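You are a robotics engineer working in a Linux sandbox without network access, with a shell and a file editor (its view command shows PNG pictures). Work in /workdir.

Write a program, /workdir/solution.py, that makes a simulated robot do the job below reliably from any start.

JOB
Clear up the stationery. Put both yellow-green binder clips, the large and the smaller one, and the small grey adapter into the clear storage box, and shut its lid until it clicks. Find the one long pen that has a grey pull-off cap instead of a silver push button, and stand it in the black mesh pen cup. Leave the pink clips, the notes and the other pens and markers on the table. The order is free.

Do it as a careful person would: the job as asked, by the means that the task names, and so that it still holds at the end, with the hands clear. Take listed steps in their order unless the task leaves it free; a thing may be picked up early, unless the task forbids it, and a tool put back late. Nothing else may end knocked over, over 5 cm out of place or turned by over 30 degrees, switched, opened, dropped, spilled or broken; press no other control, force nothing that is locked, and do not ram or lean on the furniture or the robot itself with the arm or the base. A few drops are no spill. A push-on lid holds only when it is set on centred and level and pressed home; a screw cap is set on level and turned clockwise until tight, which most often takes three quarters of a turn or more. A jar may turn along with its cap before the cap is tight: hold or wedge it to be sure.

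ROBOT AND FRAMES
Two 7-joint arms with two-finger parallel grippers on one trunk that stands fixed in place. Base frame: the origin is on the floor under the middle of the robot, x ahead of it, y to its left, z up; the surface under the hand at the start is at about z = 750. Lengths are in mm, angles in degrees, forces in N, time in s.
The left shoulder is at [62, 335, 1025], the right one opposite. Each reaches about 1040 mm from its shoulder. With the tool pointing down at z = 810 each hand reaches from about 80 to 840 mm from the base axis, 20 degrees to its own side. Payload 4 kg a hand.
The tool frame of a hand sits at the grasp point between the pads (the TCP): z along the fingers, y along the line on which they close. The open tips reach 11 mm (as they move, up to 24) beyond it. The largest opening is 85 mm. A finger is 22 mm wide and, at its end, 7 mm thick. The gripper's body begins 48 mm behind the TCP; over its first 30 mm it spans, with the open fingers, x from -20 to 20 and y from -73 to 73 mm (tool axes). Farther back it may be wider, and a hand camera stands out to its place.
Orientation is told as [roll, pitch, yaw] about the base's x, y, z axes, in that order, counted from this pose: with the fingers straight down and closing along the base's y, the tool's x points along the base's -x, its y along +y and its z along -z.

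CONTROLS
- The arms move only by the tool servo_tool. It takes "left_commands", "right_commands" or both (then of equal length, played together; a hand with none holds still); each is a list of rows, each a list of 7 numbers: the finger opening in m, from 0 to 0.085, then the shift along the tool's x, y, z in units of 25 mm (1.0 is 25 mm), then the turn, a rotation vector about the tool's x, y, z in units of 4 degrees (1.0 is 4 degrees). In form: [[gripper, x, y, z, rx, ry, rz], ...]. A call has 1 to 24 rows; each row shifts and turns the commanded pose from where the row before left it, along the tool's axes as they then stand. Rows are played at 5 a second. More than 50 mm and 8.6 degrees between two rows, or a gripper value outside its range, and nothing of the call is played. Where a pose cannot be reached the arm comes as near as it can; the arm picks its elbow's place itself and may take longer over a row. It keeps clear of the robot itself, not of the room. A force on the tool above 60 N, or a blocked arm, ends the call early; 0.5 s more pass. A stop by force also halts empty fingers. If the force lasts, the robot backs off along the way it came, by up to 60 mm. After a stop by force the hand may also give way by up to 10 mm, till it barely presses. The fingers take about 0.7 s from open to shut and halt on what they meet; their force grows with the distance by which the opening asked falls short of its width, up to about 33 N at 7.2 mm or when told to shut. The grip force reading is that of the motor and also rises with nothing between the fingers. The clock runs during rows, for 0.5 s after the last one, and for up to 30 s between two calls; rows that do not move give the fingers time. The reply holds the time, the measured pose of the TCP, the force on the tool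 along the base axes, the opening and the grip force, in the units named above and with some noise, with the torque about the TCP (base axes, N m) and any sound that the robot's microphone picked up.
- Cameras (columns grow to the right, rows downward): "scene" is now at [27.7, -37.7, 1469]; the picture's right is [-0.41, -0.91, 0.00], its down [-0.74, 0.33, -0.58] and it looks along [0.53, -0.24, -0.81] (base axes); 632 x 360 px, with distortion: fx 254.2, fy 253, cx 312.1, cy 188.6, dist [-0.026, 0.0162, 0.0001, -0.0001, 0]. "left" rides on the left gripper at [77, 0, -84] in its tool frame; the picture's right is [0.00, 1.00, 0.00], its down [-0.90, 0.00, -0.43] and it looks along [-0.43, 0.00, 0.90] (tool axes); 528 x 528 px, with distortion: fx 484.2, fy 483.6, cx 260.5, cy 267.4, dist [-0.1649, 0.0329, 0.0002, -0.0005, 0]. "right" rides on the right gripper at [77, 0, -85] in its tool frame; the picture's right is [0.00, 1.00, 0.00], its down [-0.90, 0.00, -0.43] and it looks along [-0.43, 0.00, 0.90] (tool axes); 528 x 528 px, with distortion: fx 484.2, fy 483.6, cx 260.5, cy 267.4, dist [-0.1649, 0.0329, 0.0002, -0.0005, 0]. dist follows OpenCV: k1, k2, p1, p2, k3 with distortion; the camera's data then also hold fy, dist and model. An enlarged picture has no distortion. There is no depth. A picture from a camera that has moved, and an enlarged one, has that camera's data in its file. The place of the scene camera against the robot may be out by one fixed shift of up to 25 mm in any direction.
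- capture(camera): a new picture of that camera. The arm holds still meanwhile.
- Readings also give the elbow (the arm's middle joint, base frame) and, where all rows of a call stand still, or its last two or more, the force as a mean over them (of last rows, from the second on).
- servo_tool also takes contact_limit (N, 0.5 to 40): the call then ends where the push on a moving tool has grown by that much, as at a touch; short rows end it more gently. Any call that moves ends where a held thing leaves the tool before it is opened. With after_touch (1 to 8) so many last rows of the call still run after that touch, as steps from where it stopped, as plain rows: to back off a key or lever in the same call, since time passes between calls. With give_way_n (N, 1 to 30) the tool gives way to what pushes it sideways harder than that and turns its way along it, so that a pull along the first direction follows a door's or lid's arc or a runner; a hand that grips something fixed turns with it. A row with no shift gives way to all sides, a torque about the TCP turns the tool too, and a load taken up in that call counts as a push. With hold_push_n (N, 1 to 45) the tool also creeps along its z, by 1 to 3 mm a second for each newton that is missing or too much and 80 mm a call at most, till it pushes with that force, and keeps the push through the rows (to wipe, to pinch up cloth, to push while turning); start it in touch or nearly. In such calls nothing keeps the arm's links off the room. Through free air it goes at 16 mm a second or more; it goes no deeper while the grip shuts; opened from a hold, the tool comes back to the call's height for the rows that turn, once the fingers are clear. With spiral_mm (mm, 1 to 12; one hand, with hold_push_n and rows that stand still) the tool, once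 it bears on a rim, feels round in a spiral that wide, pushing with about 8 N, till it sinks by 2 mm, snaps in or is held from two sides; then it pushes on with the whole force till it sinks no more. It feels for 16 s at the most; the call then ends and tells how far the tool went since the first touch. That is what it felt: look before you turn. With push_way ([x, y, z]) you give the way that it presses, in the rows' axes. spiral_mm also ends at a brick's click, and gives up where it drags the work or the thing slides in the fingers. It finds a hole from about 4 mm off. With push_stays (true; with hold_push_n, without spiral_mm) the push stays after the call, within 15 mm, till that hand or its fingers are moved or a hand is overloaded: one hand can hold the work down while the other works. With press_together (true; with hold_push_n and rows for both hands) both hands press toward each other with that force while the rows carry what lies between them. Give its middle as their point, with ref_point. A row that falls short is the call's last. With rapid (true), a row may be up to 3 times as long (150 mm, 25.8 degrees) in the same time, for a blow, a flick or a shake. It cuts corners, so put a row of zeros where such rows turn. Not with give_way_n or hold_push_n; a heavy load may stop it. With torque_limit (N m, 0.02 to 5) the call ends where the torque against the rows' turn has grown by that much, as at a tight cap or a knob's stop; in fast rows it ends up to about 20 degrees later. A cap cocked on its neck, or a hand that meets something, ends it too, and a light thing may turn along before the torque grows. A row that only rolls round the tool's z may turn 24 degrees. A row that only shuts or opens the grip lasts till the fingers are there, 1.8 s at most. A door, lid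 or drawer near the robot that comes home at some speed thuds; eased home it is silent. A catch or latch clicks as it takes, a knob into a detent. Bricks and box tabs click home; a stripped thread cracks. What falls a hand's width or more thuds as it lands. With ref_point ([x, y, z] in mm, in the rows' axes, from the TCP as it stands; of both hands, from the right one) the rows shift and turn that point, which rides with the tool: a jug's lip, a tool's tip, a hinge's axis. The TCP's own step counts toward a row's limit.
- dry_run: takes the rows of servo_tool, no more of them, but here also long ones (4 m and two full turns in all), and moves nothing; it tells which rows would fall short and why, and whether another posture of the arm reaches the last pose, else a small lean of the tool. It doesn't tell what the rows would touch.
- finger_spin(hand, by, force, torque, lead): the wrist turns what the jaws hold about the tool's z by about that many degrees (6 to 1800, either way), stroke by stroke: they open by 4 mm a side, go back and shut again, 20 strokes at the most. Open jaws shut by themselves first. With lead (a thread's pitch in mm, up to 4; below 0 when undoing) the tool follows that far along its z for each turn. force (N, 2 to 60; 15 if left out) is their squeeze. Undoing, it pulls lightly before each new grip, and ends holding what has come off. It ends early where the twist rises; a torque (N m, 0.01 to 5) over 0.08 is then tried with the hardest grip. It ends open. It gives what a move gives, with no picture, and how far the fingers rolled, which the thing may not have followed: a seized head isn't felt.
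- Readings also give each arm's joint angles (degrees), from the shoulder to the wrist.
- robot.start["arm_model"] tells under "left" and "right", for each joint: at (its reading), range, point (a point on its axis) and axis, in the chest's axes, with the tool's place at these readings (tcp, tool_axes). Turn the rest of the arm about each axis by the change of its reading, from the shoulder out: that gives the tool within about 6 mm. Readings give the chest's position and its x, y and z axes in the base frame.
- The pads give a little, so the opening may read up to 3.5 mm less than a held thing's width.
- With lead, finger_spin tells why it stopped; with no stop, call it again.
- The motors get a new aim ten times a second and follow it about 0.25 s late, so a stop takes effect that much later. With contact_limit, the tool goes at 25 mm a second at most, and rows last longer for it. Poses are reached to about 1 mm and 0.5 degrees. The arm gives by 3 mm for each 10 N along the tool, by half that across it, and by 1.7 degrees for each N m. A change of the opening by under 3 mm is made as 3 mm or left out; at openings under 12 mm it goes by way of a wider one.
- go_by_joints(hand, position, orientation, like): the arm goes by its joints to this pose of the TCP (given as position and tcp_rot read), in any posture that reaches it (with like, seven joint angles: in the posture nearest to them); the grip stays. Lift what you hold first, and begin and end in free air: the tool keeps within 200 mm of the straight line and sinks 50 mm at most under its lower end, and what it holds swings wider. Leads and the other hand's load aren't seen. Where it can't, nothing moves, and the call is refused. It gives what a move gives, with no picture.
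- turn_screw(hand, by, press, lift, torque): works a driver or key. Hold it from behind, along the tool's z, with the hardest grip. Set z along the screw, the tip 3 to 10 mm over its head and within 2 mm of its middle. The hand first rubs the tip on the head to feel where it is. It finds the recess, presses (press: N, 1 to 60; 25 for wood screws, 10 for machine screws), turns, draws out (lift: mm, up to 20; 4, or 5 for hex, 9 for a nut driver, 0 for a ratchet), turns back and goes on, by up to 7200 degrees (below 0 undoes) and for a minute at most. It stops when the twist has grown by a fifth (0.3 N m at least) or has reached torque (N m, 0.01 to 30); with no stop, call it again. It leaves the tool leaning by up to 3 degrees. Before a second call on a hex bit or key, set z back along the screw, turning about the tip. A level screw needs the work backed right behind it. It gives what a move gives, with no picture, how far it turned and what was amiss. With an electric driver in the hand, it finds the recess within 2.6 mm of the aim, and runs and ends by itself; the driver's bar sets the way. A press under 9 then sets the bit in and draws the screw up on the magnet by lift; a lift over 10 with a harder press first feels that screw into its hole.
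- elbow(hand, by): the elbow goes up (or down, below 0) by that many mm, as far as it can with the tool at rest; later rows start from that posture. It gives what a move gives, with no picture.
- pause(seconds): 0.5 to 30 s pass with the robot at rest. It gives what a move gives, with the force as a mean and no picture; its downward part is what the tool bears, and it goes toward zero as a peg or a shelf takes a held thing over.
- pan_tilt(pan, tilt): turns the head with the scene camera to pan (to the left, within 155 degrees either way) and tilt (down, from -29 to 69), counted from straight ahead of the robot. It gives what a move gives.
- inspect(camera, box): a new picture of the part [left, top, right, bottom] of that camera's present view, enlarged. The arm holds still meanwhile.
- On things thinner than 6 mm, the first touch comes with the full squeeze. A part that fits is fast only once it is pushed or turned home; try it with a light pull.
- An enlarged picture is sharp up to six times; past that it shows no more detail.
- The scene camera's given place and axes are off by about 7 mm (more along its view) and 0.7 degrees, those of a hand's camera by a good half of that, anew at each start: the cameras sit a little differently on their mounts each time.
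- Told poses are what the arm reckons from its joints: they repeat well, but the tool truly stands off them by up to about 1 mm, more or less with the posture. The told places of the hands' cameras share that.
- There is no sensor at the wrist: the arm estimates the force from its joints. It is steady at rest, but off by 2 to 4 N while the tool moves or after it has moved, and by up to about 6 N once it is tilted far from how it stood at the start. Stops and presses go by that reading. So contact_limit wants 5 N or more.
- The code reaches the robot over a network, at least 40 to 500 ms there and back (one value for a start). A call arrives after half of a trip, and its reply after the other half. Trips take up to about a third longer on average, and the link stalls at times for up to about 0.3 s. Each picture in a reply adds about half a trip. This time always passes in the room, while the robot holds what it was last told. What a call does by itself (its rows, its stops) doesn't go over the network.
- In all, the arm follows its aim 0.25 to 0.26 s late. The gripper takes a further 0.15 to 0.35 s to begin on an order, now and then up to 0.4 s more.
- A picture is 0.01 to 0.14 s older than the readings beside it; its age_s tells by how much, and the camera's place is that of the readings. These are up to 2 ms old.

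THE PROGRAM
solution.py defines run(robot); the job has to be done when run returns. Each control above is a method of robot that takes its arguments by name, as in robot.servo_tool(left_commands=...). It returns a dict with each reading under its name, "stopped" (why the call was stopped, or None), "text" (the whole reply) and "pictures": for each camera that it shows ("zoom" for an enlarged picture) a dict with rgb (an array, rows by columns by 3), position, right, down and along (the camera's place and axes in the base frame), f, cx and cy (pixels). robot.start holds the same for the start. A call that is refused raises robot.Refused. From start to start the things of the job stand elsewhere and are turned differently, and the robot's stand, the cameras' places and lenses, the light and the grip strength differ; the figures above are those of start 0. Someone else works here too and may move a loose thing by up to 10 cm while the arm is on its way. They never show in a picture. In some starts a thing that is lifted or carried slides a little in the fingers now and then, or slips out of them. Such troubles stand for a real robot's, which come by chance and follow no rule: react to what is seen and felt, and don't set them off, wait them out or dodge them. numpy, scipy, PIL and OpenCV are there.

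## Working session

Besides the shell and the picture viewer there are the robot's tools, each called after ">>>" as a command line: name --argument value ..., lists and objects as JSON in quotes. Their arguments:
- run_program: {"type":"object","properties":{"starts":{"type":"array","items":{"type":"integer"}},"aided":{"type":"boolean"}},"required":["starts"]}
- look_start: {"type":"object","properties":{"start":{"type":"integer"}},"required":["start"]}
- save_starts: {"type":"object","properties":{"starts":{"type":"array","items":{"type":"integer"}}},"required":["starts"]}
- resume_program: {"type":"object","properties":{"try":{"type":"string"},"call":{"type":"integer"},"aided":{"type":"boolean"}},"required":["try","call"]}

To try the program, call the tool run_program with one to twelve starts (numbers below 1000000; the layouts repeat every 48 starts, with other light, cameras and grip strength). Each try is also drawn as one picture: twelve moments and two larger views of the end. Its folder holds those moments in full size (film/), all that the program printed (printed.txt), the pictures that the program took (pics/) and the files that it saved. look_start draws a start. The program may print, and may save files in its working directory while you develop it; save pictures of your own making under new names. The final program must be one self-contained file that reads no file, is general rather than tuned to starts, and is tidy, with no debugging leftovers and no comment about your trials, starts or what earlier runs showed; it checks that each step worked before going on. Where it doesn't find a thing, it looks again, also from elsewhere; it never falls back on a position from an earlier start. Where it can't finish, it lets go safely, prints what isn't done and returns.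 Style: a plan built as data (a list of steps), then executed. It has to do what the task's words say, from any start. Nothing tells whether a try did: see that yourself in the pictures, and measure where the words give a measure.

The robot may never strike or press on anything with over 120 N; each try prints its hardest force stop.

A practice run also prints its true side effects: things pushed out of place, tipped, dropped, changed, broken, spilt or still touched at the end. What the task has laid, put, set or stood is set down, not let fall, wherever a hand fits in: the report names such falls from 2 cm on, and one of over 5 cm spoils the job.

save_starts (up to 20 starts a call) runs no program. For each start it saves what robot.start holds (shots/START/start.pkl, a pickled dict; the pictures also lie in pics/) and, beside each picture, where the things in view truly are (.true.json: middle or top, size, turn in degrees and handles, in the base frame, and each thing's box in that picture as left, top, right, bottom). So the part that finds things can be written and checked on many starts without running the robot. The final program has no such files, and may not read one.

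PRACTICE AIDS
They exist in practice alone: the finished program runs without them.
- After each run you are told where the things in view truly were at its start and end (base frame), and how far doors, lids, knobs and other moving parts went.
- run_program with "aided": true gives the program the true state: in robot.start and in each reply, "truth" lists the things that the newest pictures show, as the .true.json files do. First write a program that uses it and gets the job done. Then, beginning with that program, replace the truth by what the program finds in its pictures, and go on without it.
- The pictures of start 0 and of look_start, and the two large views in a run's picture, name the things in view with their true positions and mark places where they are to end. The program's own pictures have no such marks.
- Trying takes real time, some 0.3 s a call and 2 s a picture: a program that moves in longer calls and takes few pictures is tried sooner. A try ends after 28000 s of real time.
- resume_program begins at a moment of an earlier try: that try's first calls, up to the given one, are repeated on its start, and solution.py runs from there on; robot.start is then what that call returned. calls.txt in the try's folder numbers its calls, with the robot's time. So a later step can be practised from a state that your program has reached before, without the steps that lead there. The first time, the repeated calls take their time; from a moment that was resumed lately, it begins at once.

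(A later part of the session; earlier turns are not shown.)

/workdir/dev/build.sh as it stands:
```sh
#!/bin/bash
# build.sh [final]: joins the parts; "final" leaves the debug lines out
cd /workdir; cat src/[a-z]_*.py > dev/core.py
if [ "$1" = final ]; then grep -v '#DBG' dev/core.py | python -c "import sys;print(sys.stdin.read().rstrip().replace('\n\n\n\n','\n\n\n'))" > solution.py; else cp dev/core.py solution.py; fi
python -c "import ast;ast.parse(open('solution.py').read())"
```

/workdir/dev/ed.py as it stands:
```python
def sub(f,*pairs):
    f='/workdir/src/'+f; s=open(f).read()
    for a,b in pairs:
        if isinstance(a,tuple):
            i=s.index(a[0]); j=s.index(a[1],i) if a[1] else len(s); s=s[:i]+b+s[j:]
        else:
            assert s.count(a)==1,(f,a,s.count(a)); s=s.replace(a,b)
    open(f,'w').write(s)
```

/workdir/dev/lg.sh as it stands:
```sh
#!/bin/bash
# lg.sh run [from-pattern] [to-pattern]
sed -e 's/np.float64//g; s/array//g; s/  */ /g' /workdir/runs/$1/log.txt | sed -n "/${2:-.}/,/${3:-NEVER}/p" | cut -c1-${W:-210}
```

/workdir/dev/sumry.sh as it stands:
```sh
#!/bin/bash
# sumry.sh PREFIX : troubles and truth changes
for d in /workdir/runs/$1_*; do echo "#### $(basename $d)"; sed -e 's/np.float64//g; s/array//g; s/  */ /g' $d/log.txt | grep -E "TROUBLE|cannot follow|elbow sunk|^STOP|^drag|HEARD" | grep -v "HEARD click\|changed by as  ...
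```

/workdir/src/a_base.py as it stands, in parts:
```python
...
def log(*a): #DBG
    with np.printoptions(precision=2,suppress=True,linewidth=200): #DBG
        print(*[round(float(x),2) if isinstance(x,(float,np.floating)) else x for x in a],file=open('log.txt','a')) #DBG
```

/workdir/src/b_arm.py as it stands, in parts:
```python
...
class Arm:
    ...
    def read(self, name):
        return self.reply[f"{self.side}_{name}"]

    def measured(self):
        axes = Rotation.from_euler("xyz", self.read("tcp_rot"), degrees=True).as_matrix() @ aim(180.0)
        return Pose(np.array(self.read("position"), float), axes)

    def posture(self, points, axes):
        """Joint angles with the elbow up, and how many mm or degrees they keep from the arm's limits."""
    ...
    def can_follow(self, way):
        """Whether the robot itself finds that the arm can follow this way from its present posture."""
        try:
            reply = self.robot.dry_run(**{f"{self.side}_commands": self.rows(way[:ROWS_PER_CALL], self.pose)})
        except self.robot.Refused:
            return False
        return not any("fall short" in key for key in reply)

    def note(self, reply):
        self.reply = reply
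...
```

>>> run_program --starts '[16,2,3,4,5,6,7,8]' --aided true

```text
start 16: the program ran to its end; ended at 322 s after 155 calls; force stops 0; side effects: none; picture: runs/012_start16/film.png
truly, at the start (base frame, mm): storage box middle [593.0, -179.0, 798.0], turned 170.0 degrees; medium binder clip middle [335.0, -70.0, 753.0], turned -168.0 degrees; adapter middle [377.0, -351.0, 756.0], turned 112.0 degrees; storage box lid middle [450.0, -153.0, 827.0], turned to 182.3 degrees (shut 0.0, open 182.0); capped pen middle [420.0, -235.0, 755.0], turned 0.0 degrees; pen cup middle [400.0, 307.0, 799.0], turned -60.0 degrees; pen cap middle [421.0, -179.0, 755.0], turned 0.0 degrees; black pen button middle [572.0, 78.0, 756.0], slid to -0.0 (shut 0.0, open 7.0); memo note middle [607.0, 93.0, 750.0], its own corners [[588.0, 43.0, 750.0], [657.0, 74.0, 750.0], [627.0, 143.0, 750.0], [557.0, 113.0, 750.0]], 100% lying open; medium green clip jaw middle [334.0, -70.0, 756.0], turned to -0.0 degrees (shut 0.0, open 36.0); gel pen middle [638.0, 108.0, 755.0], turned 113.0 degrees; upper medium green clip handle middle [312.0, -75.0, 754.0], turned to -0.0 degrees (shut 0.0, open 163.0); lower medium green clip handle middle [312.0, -75.0, 751.0], turned to -0.0 degrees (shut 0.0, open 163.0); memo note middle [596.0, 195.0, 750.0], its own corners [[628.0, 152.0, 750.0], [639.0, 227.0, 750.0], [564.0, 239.0, 750.0], [553.0, 164.0, 750.0]], 100% lying open; large green clip jaw middle [293.0, 194.0, 758.0], turned to -0.0 degrees (shut 0.0, open 36.0); medium pink clip jaw middle [654.0, 135.0, 756.0], turned to -0.0 degrees (shut 0.0, open 36.0)
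truly, at the end (base frame, mm): storage box middle [593.0, -180.0, 798.0], turned 170.0 degrees; adapter middle [557.0, -200.0, 759.0], turned 171.0 degrees; storage box lid middle [595.0, -181.0, 855.0], turned to -0.0 degrees (shut 0.0, open 182.0); capped pen middle [400.0, 307.0, 819.0], turned -6.0 degrees; pen cup middle [400.0, 307.0, 799.0], turned -60.0 degrees; pen cap middle [401.0, 307.0, 875.0], turned -6.0 degrees; phone middle [590.0, -432.0, 754.0], turned 84.0 degrees; black pen refill middle [610.0, 281.0, 753.0], slid to -0.0 (shut 0.0, open 7.0)
truly, parts that move: storage box lid turns from 0 (shut) to 182 (open) degrees: 182.3 at the start, -0 to 182.3 on the way, -0 at the end; black pen button slides from 0 (shut) to 7 (open) mm: -0 at the start, -0 to -0 on the way, -0 at the end; medium green clip jaw turns from 0 (shut) to 36 (open) degrees: -0 at the start, -0 to -0 on the way, -0 at the end; upper medium green clip handle turns from 0 (shut) to 163 (open) degrees: -0 at the start, -0 to -0 on the way, -0 at the end; lower medium green clip handle turns from 0 (shut) to 163 (open) degrees: -0 at the start, -0 to -0 on the way, -0 at the end; large green clip jaw turns from 0 (shut) to 36 (open) degrees: -0 at the start, -0 to -0 on the way, -0 at the end; medium pink clip jaw turns from 0 (shut) to 36 (open) degrees: -0 at the start, -0 to -0 on the way, -0 at the end; black pen refill slides from 0 (shut) to 7 (open) mm: -0 at the start, -0 to -0 on the way, -0 at the end
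Done.

start 2: the program ran to its end; ended at 317 s after 154 calls; force stops 0; side effects: none; picture: runs/012_start2/film.png
truly, at the start (base frame, mm): large binder clip middle [340.0, -4.0, 754.0], turned 117.0 degrees; storage box middle [845.0, -58.0, 798.0], turned -109.0 degrees; medium binder clip middle [488.0, 136.0, 753.0], turned -90.0 degrees; adapter middle [445.0, 55.0, 756.0], turned 31.0 degrees; storage box lid middle [797.0, -195.0, 827.0], turned to 182.3 degrees (shut 0.0, open 182.0); capped pen middle [470.0, -185.0, 755.0], turned 0.0 degrees; pen cup middle [558.0, 455.0, 799.0], turned 47.0 degrees; pen cap middle [471.0, -129.0, 755.0], turned 0.0 degrees; large green clip jaw middle [340.0, -3.0, 758.0], turned to -0.0 degrees (shut 0.0, open 36.0); upper large green clip handle middle [326.0, 23.0, 754.0], turned to -0.0 degrees (shut 0.0, open 162.0); medium green clip jaw middle [488.0, 135.0, 756.0], turned to -0.0 degrees (shut 0.0, open 36.0); lower large green clip handle middle [326.0, 23.0, 752.0], turned to -0.0 degrees (shut 0.0, open 162.0); upper medium green clip handle middle [488.0, 112.0, 754.0], turned to -0.0 degrees (shut 0.0, open 163.0); lower medium green clip handle middle [488.0, 112.0, 751.0], turned to -0.0 degrees (shut 0.0, open 163.0)
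truly, at the end (base frame, mm): large binder clip middle [837.0, -81.0, 757.0], turned 71.0 degrees; storage box middle [845.0, -57.0, 798.0], turned -109.0 degrees; medium binder clip middle [873.0, -38.0, 756.0], turned -74.0 degrees; adapter middle [917.0, -38.0, 759.0], turned 110.0 degrees; storage box lid middle [846.0, -55.0, 855.0], turned to -0.0 degrees (shut 0.0, open 182.0); capped pen middle [561.0, 459.0, 819.0], turned -86.0 degrees; pen cup middle [558.0, 455.0, 799.0], turned 47.0 degrees; pen cap middle [561.0, 458.0, 875.0], turned -86.0 degrees; phone middle [640.0, -382.0, 754.0], turned 84.0 degrees
truly, parts that move: storage box lid turns from 0 (shut) to 182 (open) degrees: 182.3 at the start, -0 to 182.3 on the way, -0 at the end; large green clip jaw turns from 0 (shut) to 36 (open) degrees: -0 at the start, -0 to -0 on the way, -0 at the end; upper large green clip handle turns from 0 (shut) to 162 (open) degrees: -0 at the start, -0 to -0 on the way, -0 at the end; medium green clip jaw turns from 0 (shut) to 36 (open) degrees: -0 at the start, -0 to -0 on the way, -0 at the end; lower large green clip handle turns from 0 (shut) to 162 (open) degrees: -0 at the start, -0 to -0 on the way, -0 at the end; upper medium green clip handle turns from 0 (shut) to 163 (open) degrees: -0 at the start, -0 to -0 on the way, -0 at the end; lower medium green clip handle turns from 0 (shut) to 163 (open) degrees: -0 at the start, -0 to -0 on the way, -0 at the end; black pen button slides from 0 (shut) to 7 (open) mm: -0 at the start, -0 to -0 on the way, -0 at the end
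Done.

start 3: the program ran to its end; ended at 273 s after 150 calls; force stops 0; side effects: none; picture: runs/012_start3/film.png
truly, at the start (base frame, mm): large binder clip middle [523.0, -71.0, 754.0], turned 160.0 degrees; storage box middle [691.0, -137.0, 798.0], turned -130.0 degrees; medium binder clip middle [427.0, 46.0, 753.0], turned 91.0 degrees; adapter middle [472.0, -174.0, 756.0], turned 68.0 degrees; storage box lid middle [599.0, -249.0, 827.0], turned to 182.3 degrees (shut 0.0, open 182.0); capped pen middle [520.0, -185.0, 755.0], turned 0.0 degrees; pen cup middle [471.0, 435.0, 799.0], turned -64.0 degrees; upper medium green clip handle middle [427.0, 70.0, 754.0], turned to -0.0 degrees (shut 0.0, open 163.0); medium green clip jaw middle [427.0, 47.0, 756.0], turned to -0.0 degrees (shut 0.0, open 36.0); lower medium green clip handle middle [427.0, 70.0, 751.0], turned to -0.0 degrees (shut 0.0, open 163.0); upper large green clip handle middle [495.0, -61.0, 754.0], turned to -0.0 degrees (shut 0.0, open 162.0); lower large green clip handle middle [495.0, -62.0, 752.0], turned to -0.0 degrees (shut 0.0, open 162.0); large green clip jaw middle [522.0, -71.0, 758.0], turned to -0.0 degrees (shut 0.0, open 36.0); black pen button middle [672.0, 128.0, 756.0], slid to -0.0 (shut 0.0, open 7.0); pen cap middle [521.0, -129.0, 755.0], turned 0.0 degrees; memo note middle [707.0, 143.0, 750.0], its own corners [[688.0, 93.0, 750.0], [757.0, 124.0, 750.0], [727.0, 193.0, 750.0], [657.0, 163.0, 750.0]], 100% lying open
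truly, at the end (base frame, mm): large binder clip middle [689.0, -182.0, 757.0], turned 51.0 degrees; storage box middle [692.0, -136.0, 798.0], turned -130.0 degrees; adapter middle [741.0, -126.0, 759.0], turned 141.0 degrees; storage box lid middle [693.0, -135.0, 855.0], turned to -0.0 degrees (shut 0.0, open 182.0); capped pen middle [472.0, 435.0, 830.0], turned 140.0 degrees; pen cup middle [471.0, 435.0, 799.0], turned -64.0 degrees; pen cap middle [471.0, 435.0, 774.0], turned 140.0 degrees
truly, parts that move: storage box lid turns from 0 (shut) to 182 (open) degrees: 182.3 at the start, -0 to 182.3 on the way, -0 at the end; upper medium green clip handle turns from 0 (shut) to 163 (open) degrees: -0 at the start, -0 to -0 on the way, -0 at the end; medium green clip jaw turns from 0 (shut) to 36 (open) degrees: -0 at the start, -0 to -0 on the way, -0 at the end; lower medium green clip handle turns from 0 (shut) to 163 (open) degrees: -0 at the start, -0 to -0 on the way, -0 at the end; upper large green clip handle turns from 0 (shut) to 162 (open) degrees: -0 at the start, -0 to -0 on the way, -0 at the end; lower large green clip handle turns from 0 (shut) to 162 (open) degrees: -0 at the start, -0 to -0 on the way, -0 at the end; large green clip jaw turns from 0 (shut) to 36 (open) degrees: -0 at the start, -0 to -0 on the way, -0 at the end; black pen button slides from 0 (shut) to 7 (open) mm: -0 at the start, -0 to -0 on the way, -0 at the end
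Done.

start 4: the program ran to its end; ended at 276 s after 151 calls; force stops 0; side effects: none; picture: runs/012_start4/film.png
truly, at the start (base frame, mm): large binder clip middle [497.0, 53.0, 754.0], turned -97.0 degrees; storage box middle [776.0, -176.0, 798.0], turned 93.0 degrees; medium binder clip middle [589.0, 49.0, 753.0], turned 2.0 degrees; adapter middle [648.0, -288.0, 756.0], turned -73.0 degrees; storage box lid middle [768.0, -31.0, 827.0], turned to 182.3 degrees (shut 0.0, open 182.0); capped pen middle [520.0, -235.0, 755.0], turned 0.0 degrees; pen cup middle [515.0, 202.0, 799.0], turned 153.0 degrees; large green clip jaw middle [496.0, 51.0, 758.0], turned to -0.0 degrees (shut 0.0, open 36.0); upper large green clip handle middle [493.0, 23.0, 754.0], turned to -0.0 degrees (shut 0.0, open 162.0); lower large green clip handle middle [493.0, 23.0, 752.0], turned to -0.0 degrees (shut 0.0, open 162.0); medium green clip jaw middle [590.0, 49.0, 756.0], turned to -0.0 degrees (shut 0.0, open 36.0)
truly, at the end (base frame, mm): large binder clip middle [775.0, -175.0, 757.0], turned -86.0 degrees; storage box middle [776.0, -177.0, 798.0], turned 93.0 degrees; medium binder clip middle [771.0, -142.0, 759.0], turned -90.0 degrees; adapter middle [831.0, -193.0, 759.0], turned -87.0 degrees; storage box lid middle [777.0, -179.0, 855.0], turned to -0.0 degrees (shut 0.0, open 182.0); capped pen middle [513.0, 206.0, 819.0], turned -127.0 degrees; pen cup middle [515.0, 202.0, 799.0], turned 153.0 degrees; pen cap middle [513.0, 205.0, 875.0], turned -127.0 degrees
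truly, parts that move: storage box lid turns from 0 (shut) to 182 (open) degrees: 182.3 at the start, -0 to 182.3 on the way, -0 at the end; large green clip jaw turns from 0 (shut) to 36 (open) degrees: -0 at the start, -0 to -0 on the way, -0 at the end; upper large green clip handle turns from 0 (shut) to 162 (open) degrees: -0 at the start, -0 to -0 on the way, -0 at the end; lower large green clip handle turns from 0 (shut) to 162 (open) degrees: -0 at the start, -0 to -0 on the way, -0 at the end; medium green clip jaw turns from 0 (shut) to 36 (open) degrees: -0 at the start, -0 to -0 on the way, -0 at the end; upper medium green clip handle turns from 0 (shut) to 163 (open) degrees: -0 at the start, -0 to -0 on the way, -0 at the end; lower medium green clip handle turns from 0 (shut) to 163 (open) degrees: -0 at the start, -0 to -0 on the way, -0 at the end; black pen button slides from 0 (shut) to 7 (open) mm: -0 at the start, -0 to -0 on the way, -0 at the end
Done.

start 5: the program ran to its end; ended at 281 s after 153 calls; force stops 0; side effects: none; picture: runs/012_start5/film.png
truly, at the start (base frame, mm): large binder clip middle [542.0, 139.0, 754.0], turned -76.0 degrees; storage box middle [834.0, -176.0, 798.0], turned 67.0 degrees; medium binder clip middle [647.0, 157.0, 753.0], turned -82.0 degrees; adapter middle [375.0, -185.0, 756.0], turned -46.0 degrees; storage box lid middle [892.0, -43.0, 827.0], turned to 182.3 degrees (shut 0.0, open 182.0); capped pen middle [520.0, -185.0, 755.0], turned 0.0 degrees; pen cup middle [589.0, 421.0, 799.0], turned 42.0 degrees
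truly, at the end (base frame, mm): large binder clip middle [844.0, -158.0, 757.0], turned -83.0 degrees; storage box middle [837.0, -177.0, 798.0], turned 66.0 degrees; medium binder clip middle [894.0, -184.0, 756.0], turned -146.0 degrees; adapter middle [823.0, -208.0, 759.0], turned -116.0 degrees; storage box lid middle [836.0, -179.0, 855.0], turned to -0.0 degrees (shut 0.0, open 182.0); capped pen middle [595.0, 421.0, 819.0], turned -94.0 degrees; pen cup middle [589.0, 421.0, 799.0], turned 42.0 degrees; pen cap middle [595.0, 419.0, 875.0], turned -94.0 degrees
truly, parts that move: storage box lid turns from 0 (shut) to 182 (open) degrees: 182.3 at the start, -0 to 182.3 on the way, -0 at the end; black pen button slides from 0 (shut) to 7 (open) mm: -0 at the start, -0 to -0 on the way, -0 at the end; upper medium green clip handle turns from 0 (shut) to 163 (open) degrees: -0 at the start, -0 to -0 on the way, -0 at the end; lower medium green clip handle turns from 0 (shut) to 163 (open) degrees: -0 at the start, -0 to -0 on the way, -0 at the end; medium green clip jaw turns from 0 (shut) to 36 (open) degrees: -0 at the start, -0 to -0 on the way, -0 at the end; large green clip jaw turns from 0 (shut) to 36 (open) degrees: -0 at the start, -0 to -0 on the way, -0 at the end; upper large green clip handle turns from 0 (shut) to 162 (open) degrees: -0 at the start, -0 to -0 on the way, -0 at the end; lower large green clip handle turns from 0 (shut) to 162 (open) degrees: -0 at the start, -0 to -0 on the way, -0 at the end
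Done.

start 6: the program ran to its end; ended at 276 s after 155 calls; force stops 0; side effects: none; picture: runs/012_start6/film.png
truly, at the start (base frame, mm): large binder clip middle [397.0, 65.0, 754.0], turned 20.0 degrees; storage box middle [823.0, -123.0, 798.0], turned 38.0 degrees; adapter middle [622.0, -179.0, 756.0], turned 31.0 degrees; storage box lid middle [937.0, -34.0, 827.0], turned to 182.3 degrees (shut 0.0, open 182.0); capped pen middle [470.0, -235.0, 755.0], turned 0.0 degrees; pen cup middle [416.0, 313.0, 799.0], turned -122.0 degrees; upper large green clip handle middle [425.0, 75.0, 754.0], turned to -0.0 degrees (shut 0.0, open 162.0); large green clip jaw middle [398.0, 65.0, 758.0], turned to -0.0 degrees (shut 0.0, open 36.0); lower large green clip handle middle [425.0, 75.0, 752.0], turned to -0.0 degrees (shut 0.0, open 162.0); black pen button middle [622.0, 78.0, 756.0], slid to -0.0 (shut 0.0, open 7.0); memo note middle [646.0, 195.0, 750.0], its own corners [[678.0, 152.0, 750.0], [690.0, 227.0, 750.0], [614.0, 239.0, 750.0], [603.0, 164.0, 750.0]], 100% lying open; small pink clip jaw middle [654.0, 246.0, 755.0], turned to -0.0 degrees (shut 0.0, open 36.0); memo note middle [657.0, 93.0, 750.0], its own corners [[638.0, 43.0, 750.0], [708.0, 74.0, 750.0], [677.0, 143.0, 750.0], [607.0, 113.0, 750.0]], 100% lying open; small binder clip middle [654.0, 246.0, 753.0], turned -50.0 degrees; upper small pink clip handle middle [665.0, 232.0, 754.0], turned to -0.0 degrees (shut 0.0, open 165.0); lower small pink clip handle middle [665.0, 233.0, 752.0], turned to -0.0 degrees (shut 0.0, open 165.0)
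truly, at the end (base frame, mm): large binder clip middle [827.0, -157.0, 757.0], turned 38.0 degrees; storage box middle [823.0, -127.0, 798.0], turned 38.0 degrees; medium binder clip middle [805.0, -102.0, 756.0], turned 38.0 degrees; adapter middle [890.0, -144.0, 759.0], turned 91.0 degrees; storage box lid middle [822.0, -128.0, 855.0], turned to -0.0 degrees (shut 0.0, open 182.0); capped pen middle [416.0, 312.0, 819.0], turned -118.0 degrees; pen cup middle [416.0, 313.0, 799.0], turned -122.0 degrees; pen cap middle [416.0, 311.0, 875.0], turned -118.0 degrees; phone middle [640.0, -432.0, 754.0], turned 84.0 degrees
truly, parts that move: storage box lid turns from 0 (shut) to 182 (open) degrees: 182.3 at the start, -0 to 182.3 on the way, -0 at the end; upper large green clip handle turns from 0 (shut) to 162 (open) degrees: -0 at the start, -0 to -0 on the way, -0 at the end; large green clip jaw turns from 0 (shut) to 36 (open) degrees: -0 at the start, -0 to -0 on the way, -0 at the end; lower large green clip handle turns from 0 (shut) to 162 (open) degrees: -0 at the start, -0 to -0 on the way, -0 at the end; black pen button slides from 0 (shut) to 7 (open) mm: -0 at the start, -0 to -0 on the way, -0 at the end; small pink clip jaw turns from 0 (shut) to 36 (open) degrees: -0 at the start, -0 to -0 on the way, -0 at the end; upper small pink clip handle turns from 0 (shut) to 165 (open) degrees: -0 at the start, -0 to -0 on the way, -0 at the end; lower small pink clip handle turns from 0 (shut) to 165 (open) degrees: -0 at the start, -0 to -0 on the way, -0 at the end
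Done.

start 7: the program ran to its end; ended at 294 s after 152 calls; force stops 0; side effects: none; picture: runs/012_start7/film.png
truly, at the start (base frame, mm): large binder clip middle [504.0, -162.0, 754.0], turned 97.0 degrees; storage box middle [775.0, -155.0, 798.0], turned 152.0 degrees; medium binder clip middle [447.0, -300.0, 753.0], turned 112.0 degrees; adapter middle [495.0, -398.0, 756.0], turned 78.0 degrees; storage box lid middle [646.0, -87.0, 827.0], turned to 182.3 degrees (shut 0.0, open 182.0); capped pen middle [520.0, -285.0, 755.0], turned 0.0 degrees; pen cup middle [485.0, 367.0, 799.0], turned -119.0 degrees; medium green clip jaw middle [446.0, -300.0, 756.0], turned to -0.0 degrees (shut 0.0, open 36.0); upper medium green clip handle middle [438.0, -279.0, 754.0], turned to -0.0 degrees (shut 0.0, open 163.0); lower medium green clip handle middle [438.0, -279.0, 751.0], turned to -0.0 degrees (shut 0.0, open 163.0); pen cap middle [521.0, -229.0, 755.0], turned 0.0 degrees
truly, at the end (base frame, mm): large binder clip middle [819.0, -112.0, 757.0], turned 16.0 degrees; storage box middle [777.0, -155.0, 798.0], turned 152.0 degrees; adapter middle [807.0, -167.0, 759.0], turned -22.0 degrees; storage box lid middle [779.0, -156.0, 855.0], turned to -0.0 degrees (shut 0.0, open 182.0); capped pen middle [490.0, 370.0, 819.0], turned -106.0 degrees; pen cup middle [485.0, 367.0, 799.0], turned -119.0 degrees; pen cap middle [490.0, 369.0, 875.0], turned -106.0 degrees
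truly, parts that move: storage box lid turns from 0 (shut) to 182 (open) degrees: 182.3 at the start, -0 to 182.3 on the way, -0 at the end; medium green clip jaw turns from 0 (shut) to 36 (open) degrees: -0 at the start, -0 to -0 on the way, -0 at the end; upper medium green clip handle turns from 0 (shut) to 163 (open) degrees: -0 at the start, -0 to -0 on the way, -0 at the end; lower medium green clip handle turns from 0 (shut) to 163 (open) degrees: -0 at the start, -0 to -0 on the way, -0 at the end; large green clip jaw turns from 0 (shut) to 36 (open) degrees: -0 at the start, -0 to -0 on the way, -0 at the end; upper large green clip handle turns from 0 (shut) to 162 (open) degrees: -0 at the start, -0 to -0 on the way, -0 at the end; lower large green clip handle turns from 0 (shut) to 162 (open) degrees: -0 at the start, -0 to -0 on the way, -0 at the end; black pen button slides from 0 (shut) to 7 (open) mm: -0 at the start, -0 to -0 on the way, -0 at the end
put the adapter into the box: the right arm found no way there
Done.

start 8: the program ran to its end; ended at 266 s after 153 calls; force stops 0; side effects: none; picture: runs/012_start8/film.png
truly, at the start (base frame, mm): large binder clip middle [412.0, 73.0, 754.0], turned 81.0 degrees; storage box middle [811.0, -255.0, 798.0], turned 30.0 degrees; medium binder clip middle [333.0, 23.0, 753.0], turned 148.0 degrees; adapter middle [584.0, -378.0, 756.0], turned 7.0 degrees; storage box lid middle [937.0, -183.0, 827.0], turned to 182.3 degrees (shut 0.0, open 182.0); capped pen middle [470.0, -285.0, 755.0], turned 0.0 degrees; pen cup middle [445.0, 336.0, 799.0], turned -136.0 degrees; pen cap middle [471.0, -229.0, 755.0], turned 0.0 degrees; large green clip jaw middle [412.0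, 75.0, 758.0], turned to -0.0 degrees (shut 0.0, open 36.0); upper large green clip handle middle [417.0, 103.0, 754.0], turned to -0.0 degrees (shut 0.0, open 162.0); medium green clip jaw middle [332.0, 24.0, 756.0], turned to -0.0 degrees (shut 0.0, open 36.0); black pen button middle [622.0, 28.0, 756.0], slid to -0.0 (shut 0.0, open 7.0); memo note middle [657.0, 43.0, 750.0], its own corners [[638.0, -7.0, 750.0], [708.0, 24.0, 750.0], [677.0, 93.0, 750.0], [607.0, 63.0, 750.0]], 100% lying open; memo note middle [646.0, 145.0, 750.0], its own corners [[678.0, 102.0, 750.0], [690.0, 177.0, 750.0], [614.0, 189.0, 750.0], [603.0, 114.0, 750.0]], 100% lying open; gel pen middle [688.0, 58.0, 755.0], turned 113.0 degrees
truly, at the end (base frame, mm): large binder clip middle [794.0, -270.0, 757.0], turned 30.0 degrees; storage box middle [812.0, -258.0, 798.0], turned 29.0 degrees; medium binder clip middle [836.0, -312.0, 756.0], turned -133.0 degrees; adapter middle [828.0, -219.0, 759.0], turned 11.0 degrees; storage box lid middle [810.0, -259.0, 855.0], turned to -0.0 degrees (shut 0.0, open 182.0); capped pen middle [447.0, 334.0, 819.0], turned -112.0 degrees; pen cup middle [445.0, 336.0, 799.0], turned -136.0 degrees; pen cap middle [446.0, 333.0, 875.0], turned -112.0 degrees; phone middle [640.0, -482.0, 754.0], turned 84.0 degrees
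truly, parts that move: storage box lid turns from 0 (shut) to 182 (open) degrees: 182.3 at the start, -0 to 182.3 on the way, -0 at the end; large green clip jaw turns from 0 (shut) to 36 (open) degrees: -0 at the start, -0 to -0 on the way, -0 at the end; upper large green clip handle turns from 0 (shut) to 162 (open) degrees: -0 at the start, -0 to -0 on the way, -0 at the end; medium green clip jaw turns from 0 (shut) to 36 (open) degrees: -0 at the start, -0 to -0 on the way, -0 at the end; black pen button slides from 0 (shut) to 7 (open) mm: -0 at the start, -0 to -0 on the way, -0 at the end; small pink clip jaw turns from 0 (shut) to 36 (open) degrees: -0 at the start, -0 to -0 on the way, -0 at the end; lower large green clip handle turns from 0 (shut) to 162 (open) degrees: -0 at the start, -0 to -0 on the way, -0 at the end; upper medium green clip handle turns from 0 (shut) to 163 (open) degrees: -0 at the start, -0 to -0 on the way, -0 at the end
Done.
```

```bash
cd /workdir; dev/sumry.sh 012; cat > dev/moves.py <<'E'
import sys,glob,re,numpy as np
for d in sorted(glob.glob('/workdir/runs/'+sys.argv[1]+'_*')):
    last={}; out=[]
    for l in open(d+'/log.txt'):
        m=re.match(r'\s+TRUTH (\S*) ([a-z ]+) \[([^\]]*)\](.*)',l)
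        if not m: continue
        n,v=m[2].strip(),np.array(m[3].split(),float)
        if 'in tool' in m[4]:
            a,b=[np.array(x.split(),float) for x in re.findall(r'\[([^\]]*)\]',m[4])]
            if np.linalg.norm(a-b)>(6 if n!='capped pen' else 11): out.append(('inhand',m[1],n,(a-b).round(0).tolist()))
        elif n in last and n!='storage box lid' and abs(v[2]-last[n][2])<2.5 and np.linalg.norm(v[:2]-last[n][:2])>8 and (n in('storage box','pen cup') or v[2]<{'adapter':757.5}.get(n,755.5)): out.append((m[1],n,last[n][:4].tolist(),v[:4].tolist()))
        last[n]=v
    print(d[14:],out)
E
python dev/moves.py 011; python dev/moves.py 012
```

```text
#### 012_start16
#### 012_start2
#### 012_start3
#### 012_start4
#### 012_start5
#### 012_start6
#### 012_start7
cannot follow right [([ 496.02, -390.67, 910.69]), ([ 626.22, -281.68, 920.48]), ([ 756.42, -172.69, 930.26])]
TROUBLE put the adapter into the box the right arm found no way there
cannot follow right [([ 739.13, -217.68, 973.13]), ([ 683.72, -123.86, 1061.34]), ([ 628.31, -30.04, 1149.56])]
#### 012_start8
cannot follow right [([ 426.1, -338.2, 1124.2]), ([ 418.42, -353.5 , 1120.17]), ([ 410.73, -368.8 , 1116.13]), ([ 403.05, -384.1 , 1112.1 ]), ([ 395.37, -399.4 , 1108.07]
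011_start1 []
011_start16 []
011_start22 []
011_start25 []
012_start16 []
012_start2 []
012_start3 []
012_start4 []
012_start5 []
012_start6 []
012_start7 []
012_start8 []
```

```bash
cd /workdir && W=260 dev/lg.sh 012_start7 "STEP put the adapter" "STEP bring" | grep -v "^camera"; grep -n -B3 -A3 "cannot follow" runs/012_start8/log.txt | sed 's/np.float64//g; s/array//g; s/  */ /g' | cut -c1-330; grep -n "refused\|go_by\|elbow" runs/012_start[78]/calls.txt | head
```

```text
== STEP put the adapter into the box 108.0
see adapter [(([ 490.49, -396.23]), 257, 12, 0.74)]
see adapter [(([ 496.02, -390.67]), 259, 12, 0.8)]
approach right [ 496.02 -390.67 775.69] [78.69 0. 0. ] cost 28.92 open 34.0 t 112.6
see adapter [(([ 494.29, -391.53]), 79, 12, 0.75)]
corrected [-1.73 -0.85] 0.0
lowered None [-0.39 -0.27 -0.69] [-1.0, -0.2, -0.7] w 33.6
grip 17.9 of 18 23.9 [-1.4, -0.1, -0.8]
cannot follow right [([ 496.02, -390.67, 910.69]), ([ 626.22, -281.68, 920.48]), ([ 756.42, -172.69, 930.26])]
TROUBLE put the adapter into the box the right arm found no way there
 TRUTH adapter [ 778. -204. 909. -27. 18.] in tool [-4.86 0.39 19.09] model [ 0. 0. 20.69]
box match 0.98 shares [0.89] [ 778.45 -154.14] 152.76 182.0 0.0
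approach right [ 806.37 -172.94 783.72] [-27.05 18. 54.04] cost 50.85 open 28.9 t 139.7
lowered None [ 0.13 -0.36 -0.72] [-0.1, -0.9, 0.9] w 17.9
 TRUTH adapter [ 805. -167. 759. -22. 0.]
in box adapter [(([ 806.27, -163.24]), 156, 12, 0.61)]
== STEP bring the lid within reach 158.4
1-camera left [-0.95 0.65 2.06] 0.98
2-camera right [-4.68 -4.22 -0.8 ] 0.94
3-== STEP find the box and the pen cup 0.0
4:cannot follow right [([ 426.1, -338.2, 1124.2]), ([ 418.42, -353.5 , 1120.17]), ([ 410.73, -368.8 , 1116.13]), ([ 403.05, -384.1 , 1112.1 ]), ([ 395.37, -399.4 , 1108.07]), ([ 387.68, -414.7 , 1104.03]), ([ 380., -430., 1100.])]
5- TRUTH large binder clip [412. 73. 754. 81. 4.]
6- TRUTH storage box [ 811. -255. 798. 30. 0.]
7- TRUTH adapter [ 584. -378. 756. 7. 0.]
runs/012_start7/calls.txt:97:97 173.1 s go_by_joints
runs/012_start8/calls.txt:5:5 12.4 s go_by_joints
```

```bash
cd /workdir/dev && cat > e1.py <<'E'
from ed import sub
sub('b_arm.py',
('''            return False
        return not any("fall short" in key for key in reply)''','''            return False
        if any("fall short" in key for key in reply): log('DRY',self.side,self.read('joint angles'),self.posture(self.pose.point,self.pose.axes)[0],'->',self.posture(way[-1].point,way[-1].axes),reply['text'][:700].replace('\\n',' | ')) #DBG
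        return not any("fall short" in key for key in reply)'''),
('''        except self.robot.Refused:
            return False
        self.pose = self.measured()
''','''        except self.robot.Refused:
            import sys; log('REFUSED',str(sys.exc_info()[1])[:300]) #DBG
            return False
        self.pose = self.measured()
'''))
E
python e1.py && ./build.sh
```

```text
(no output)
```

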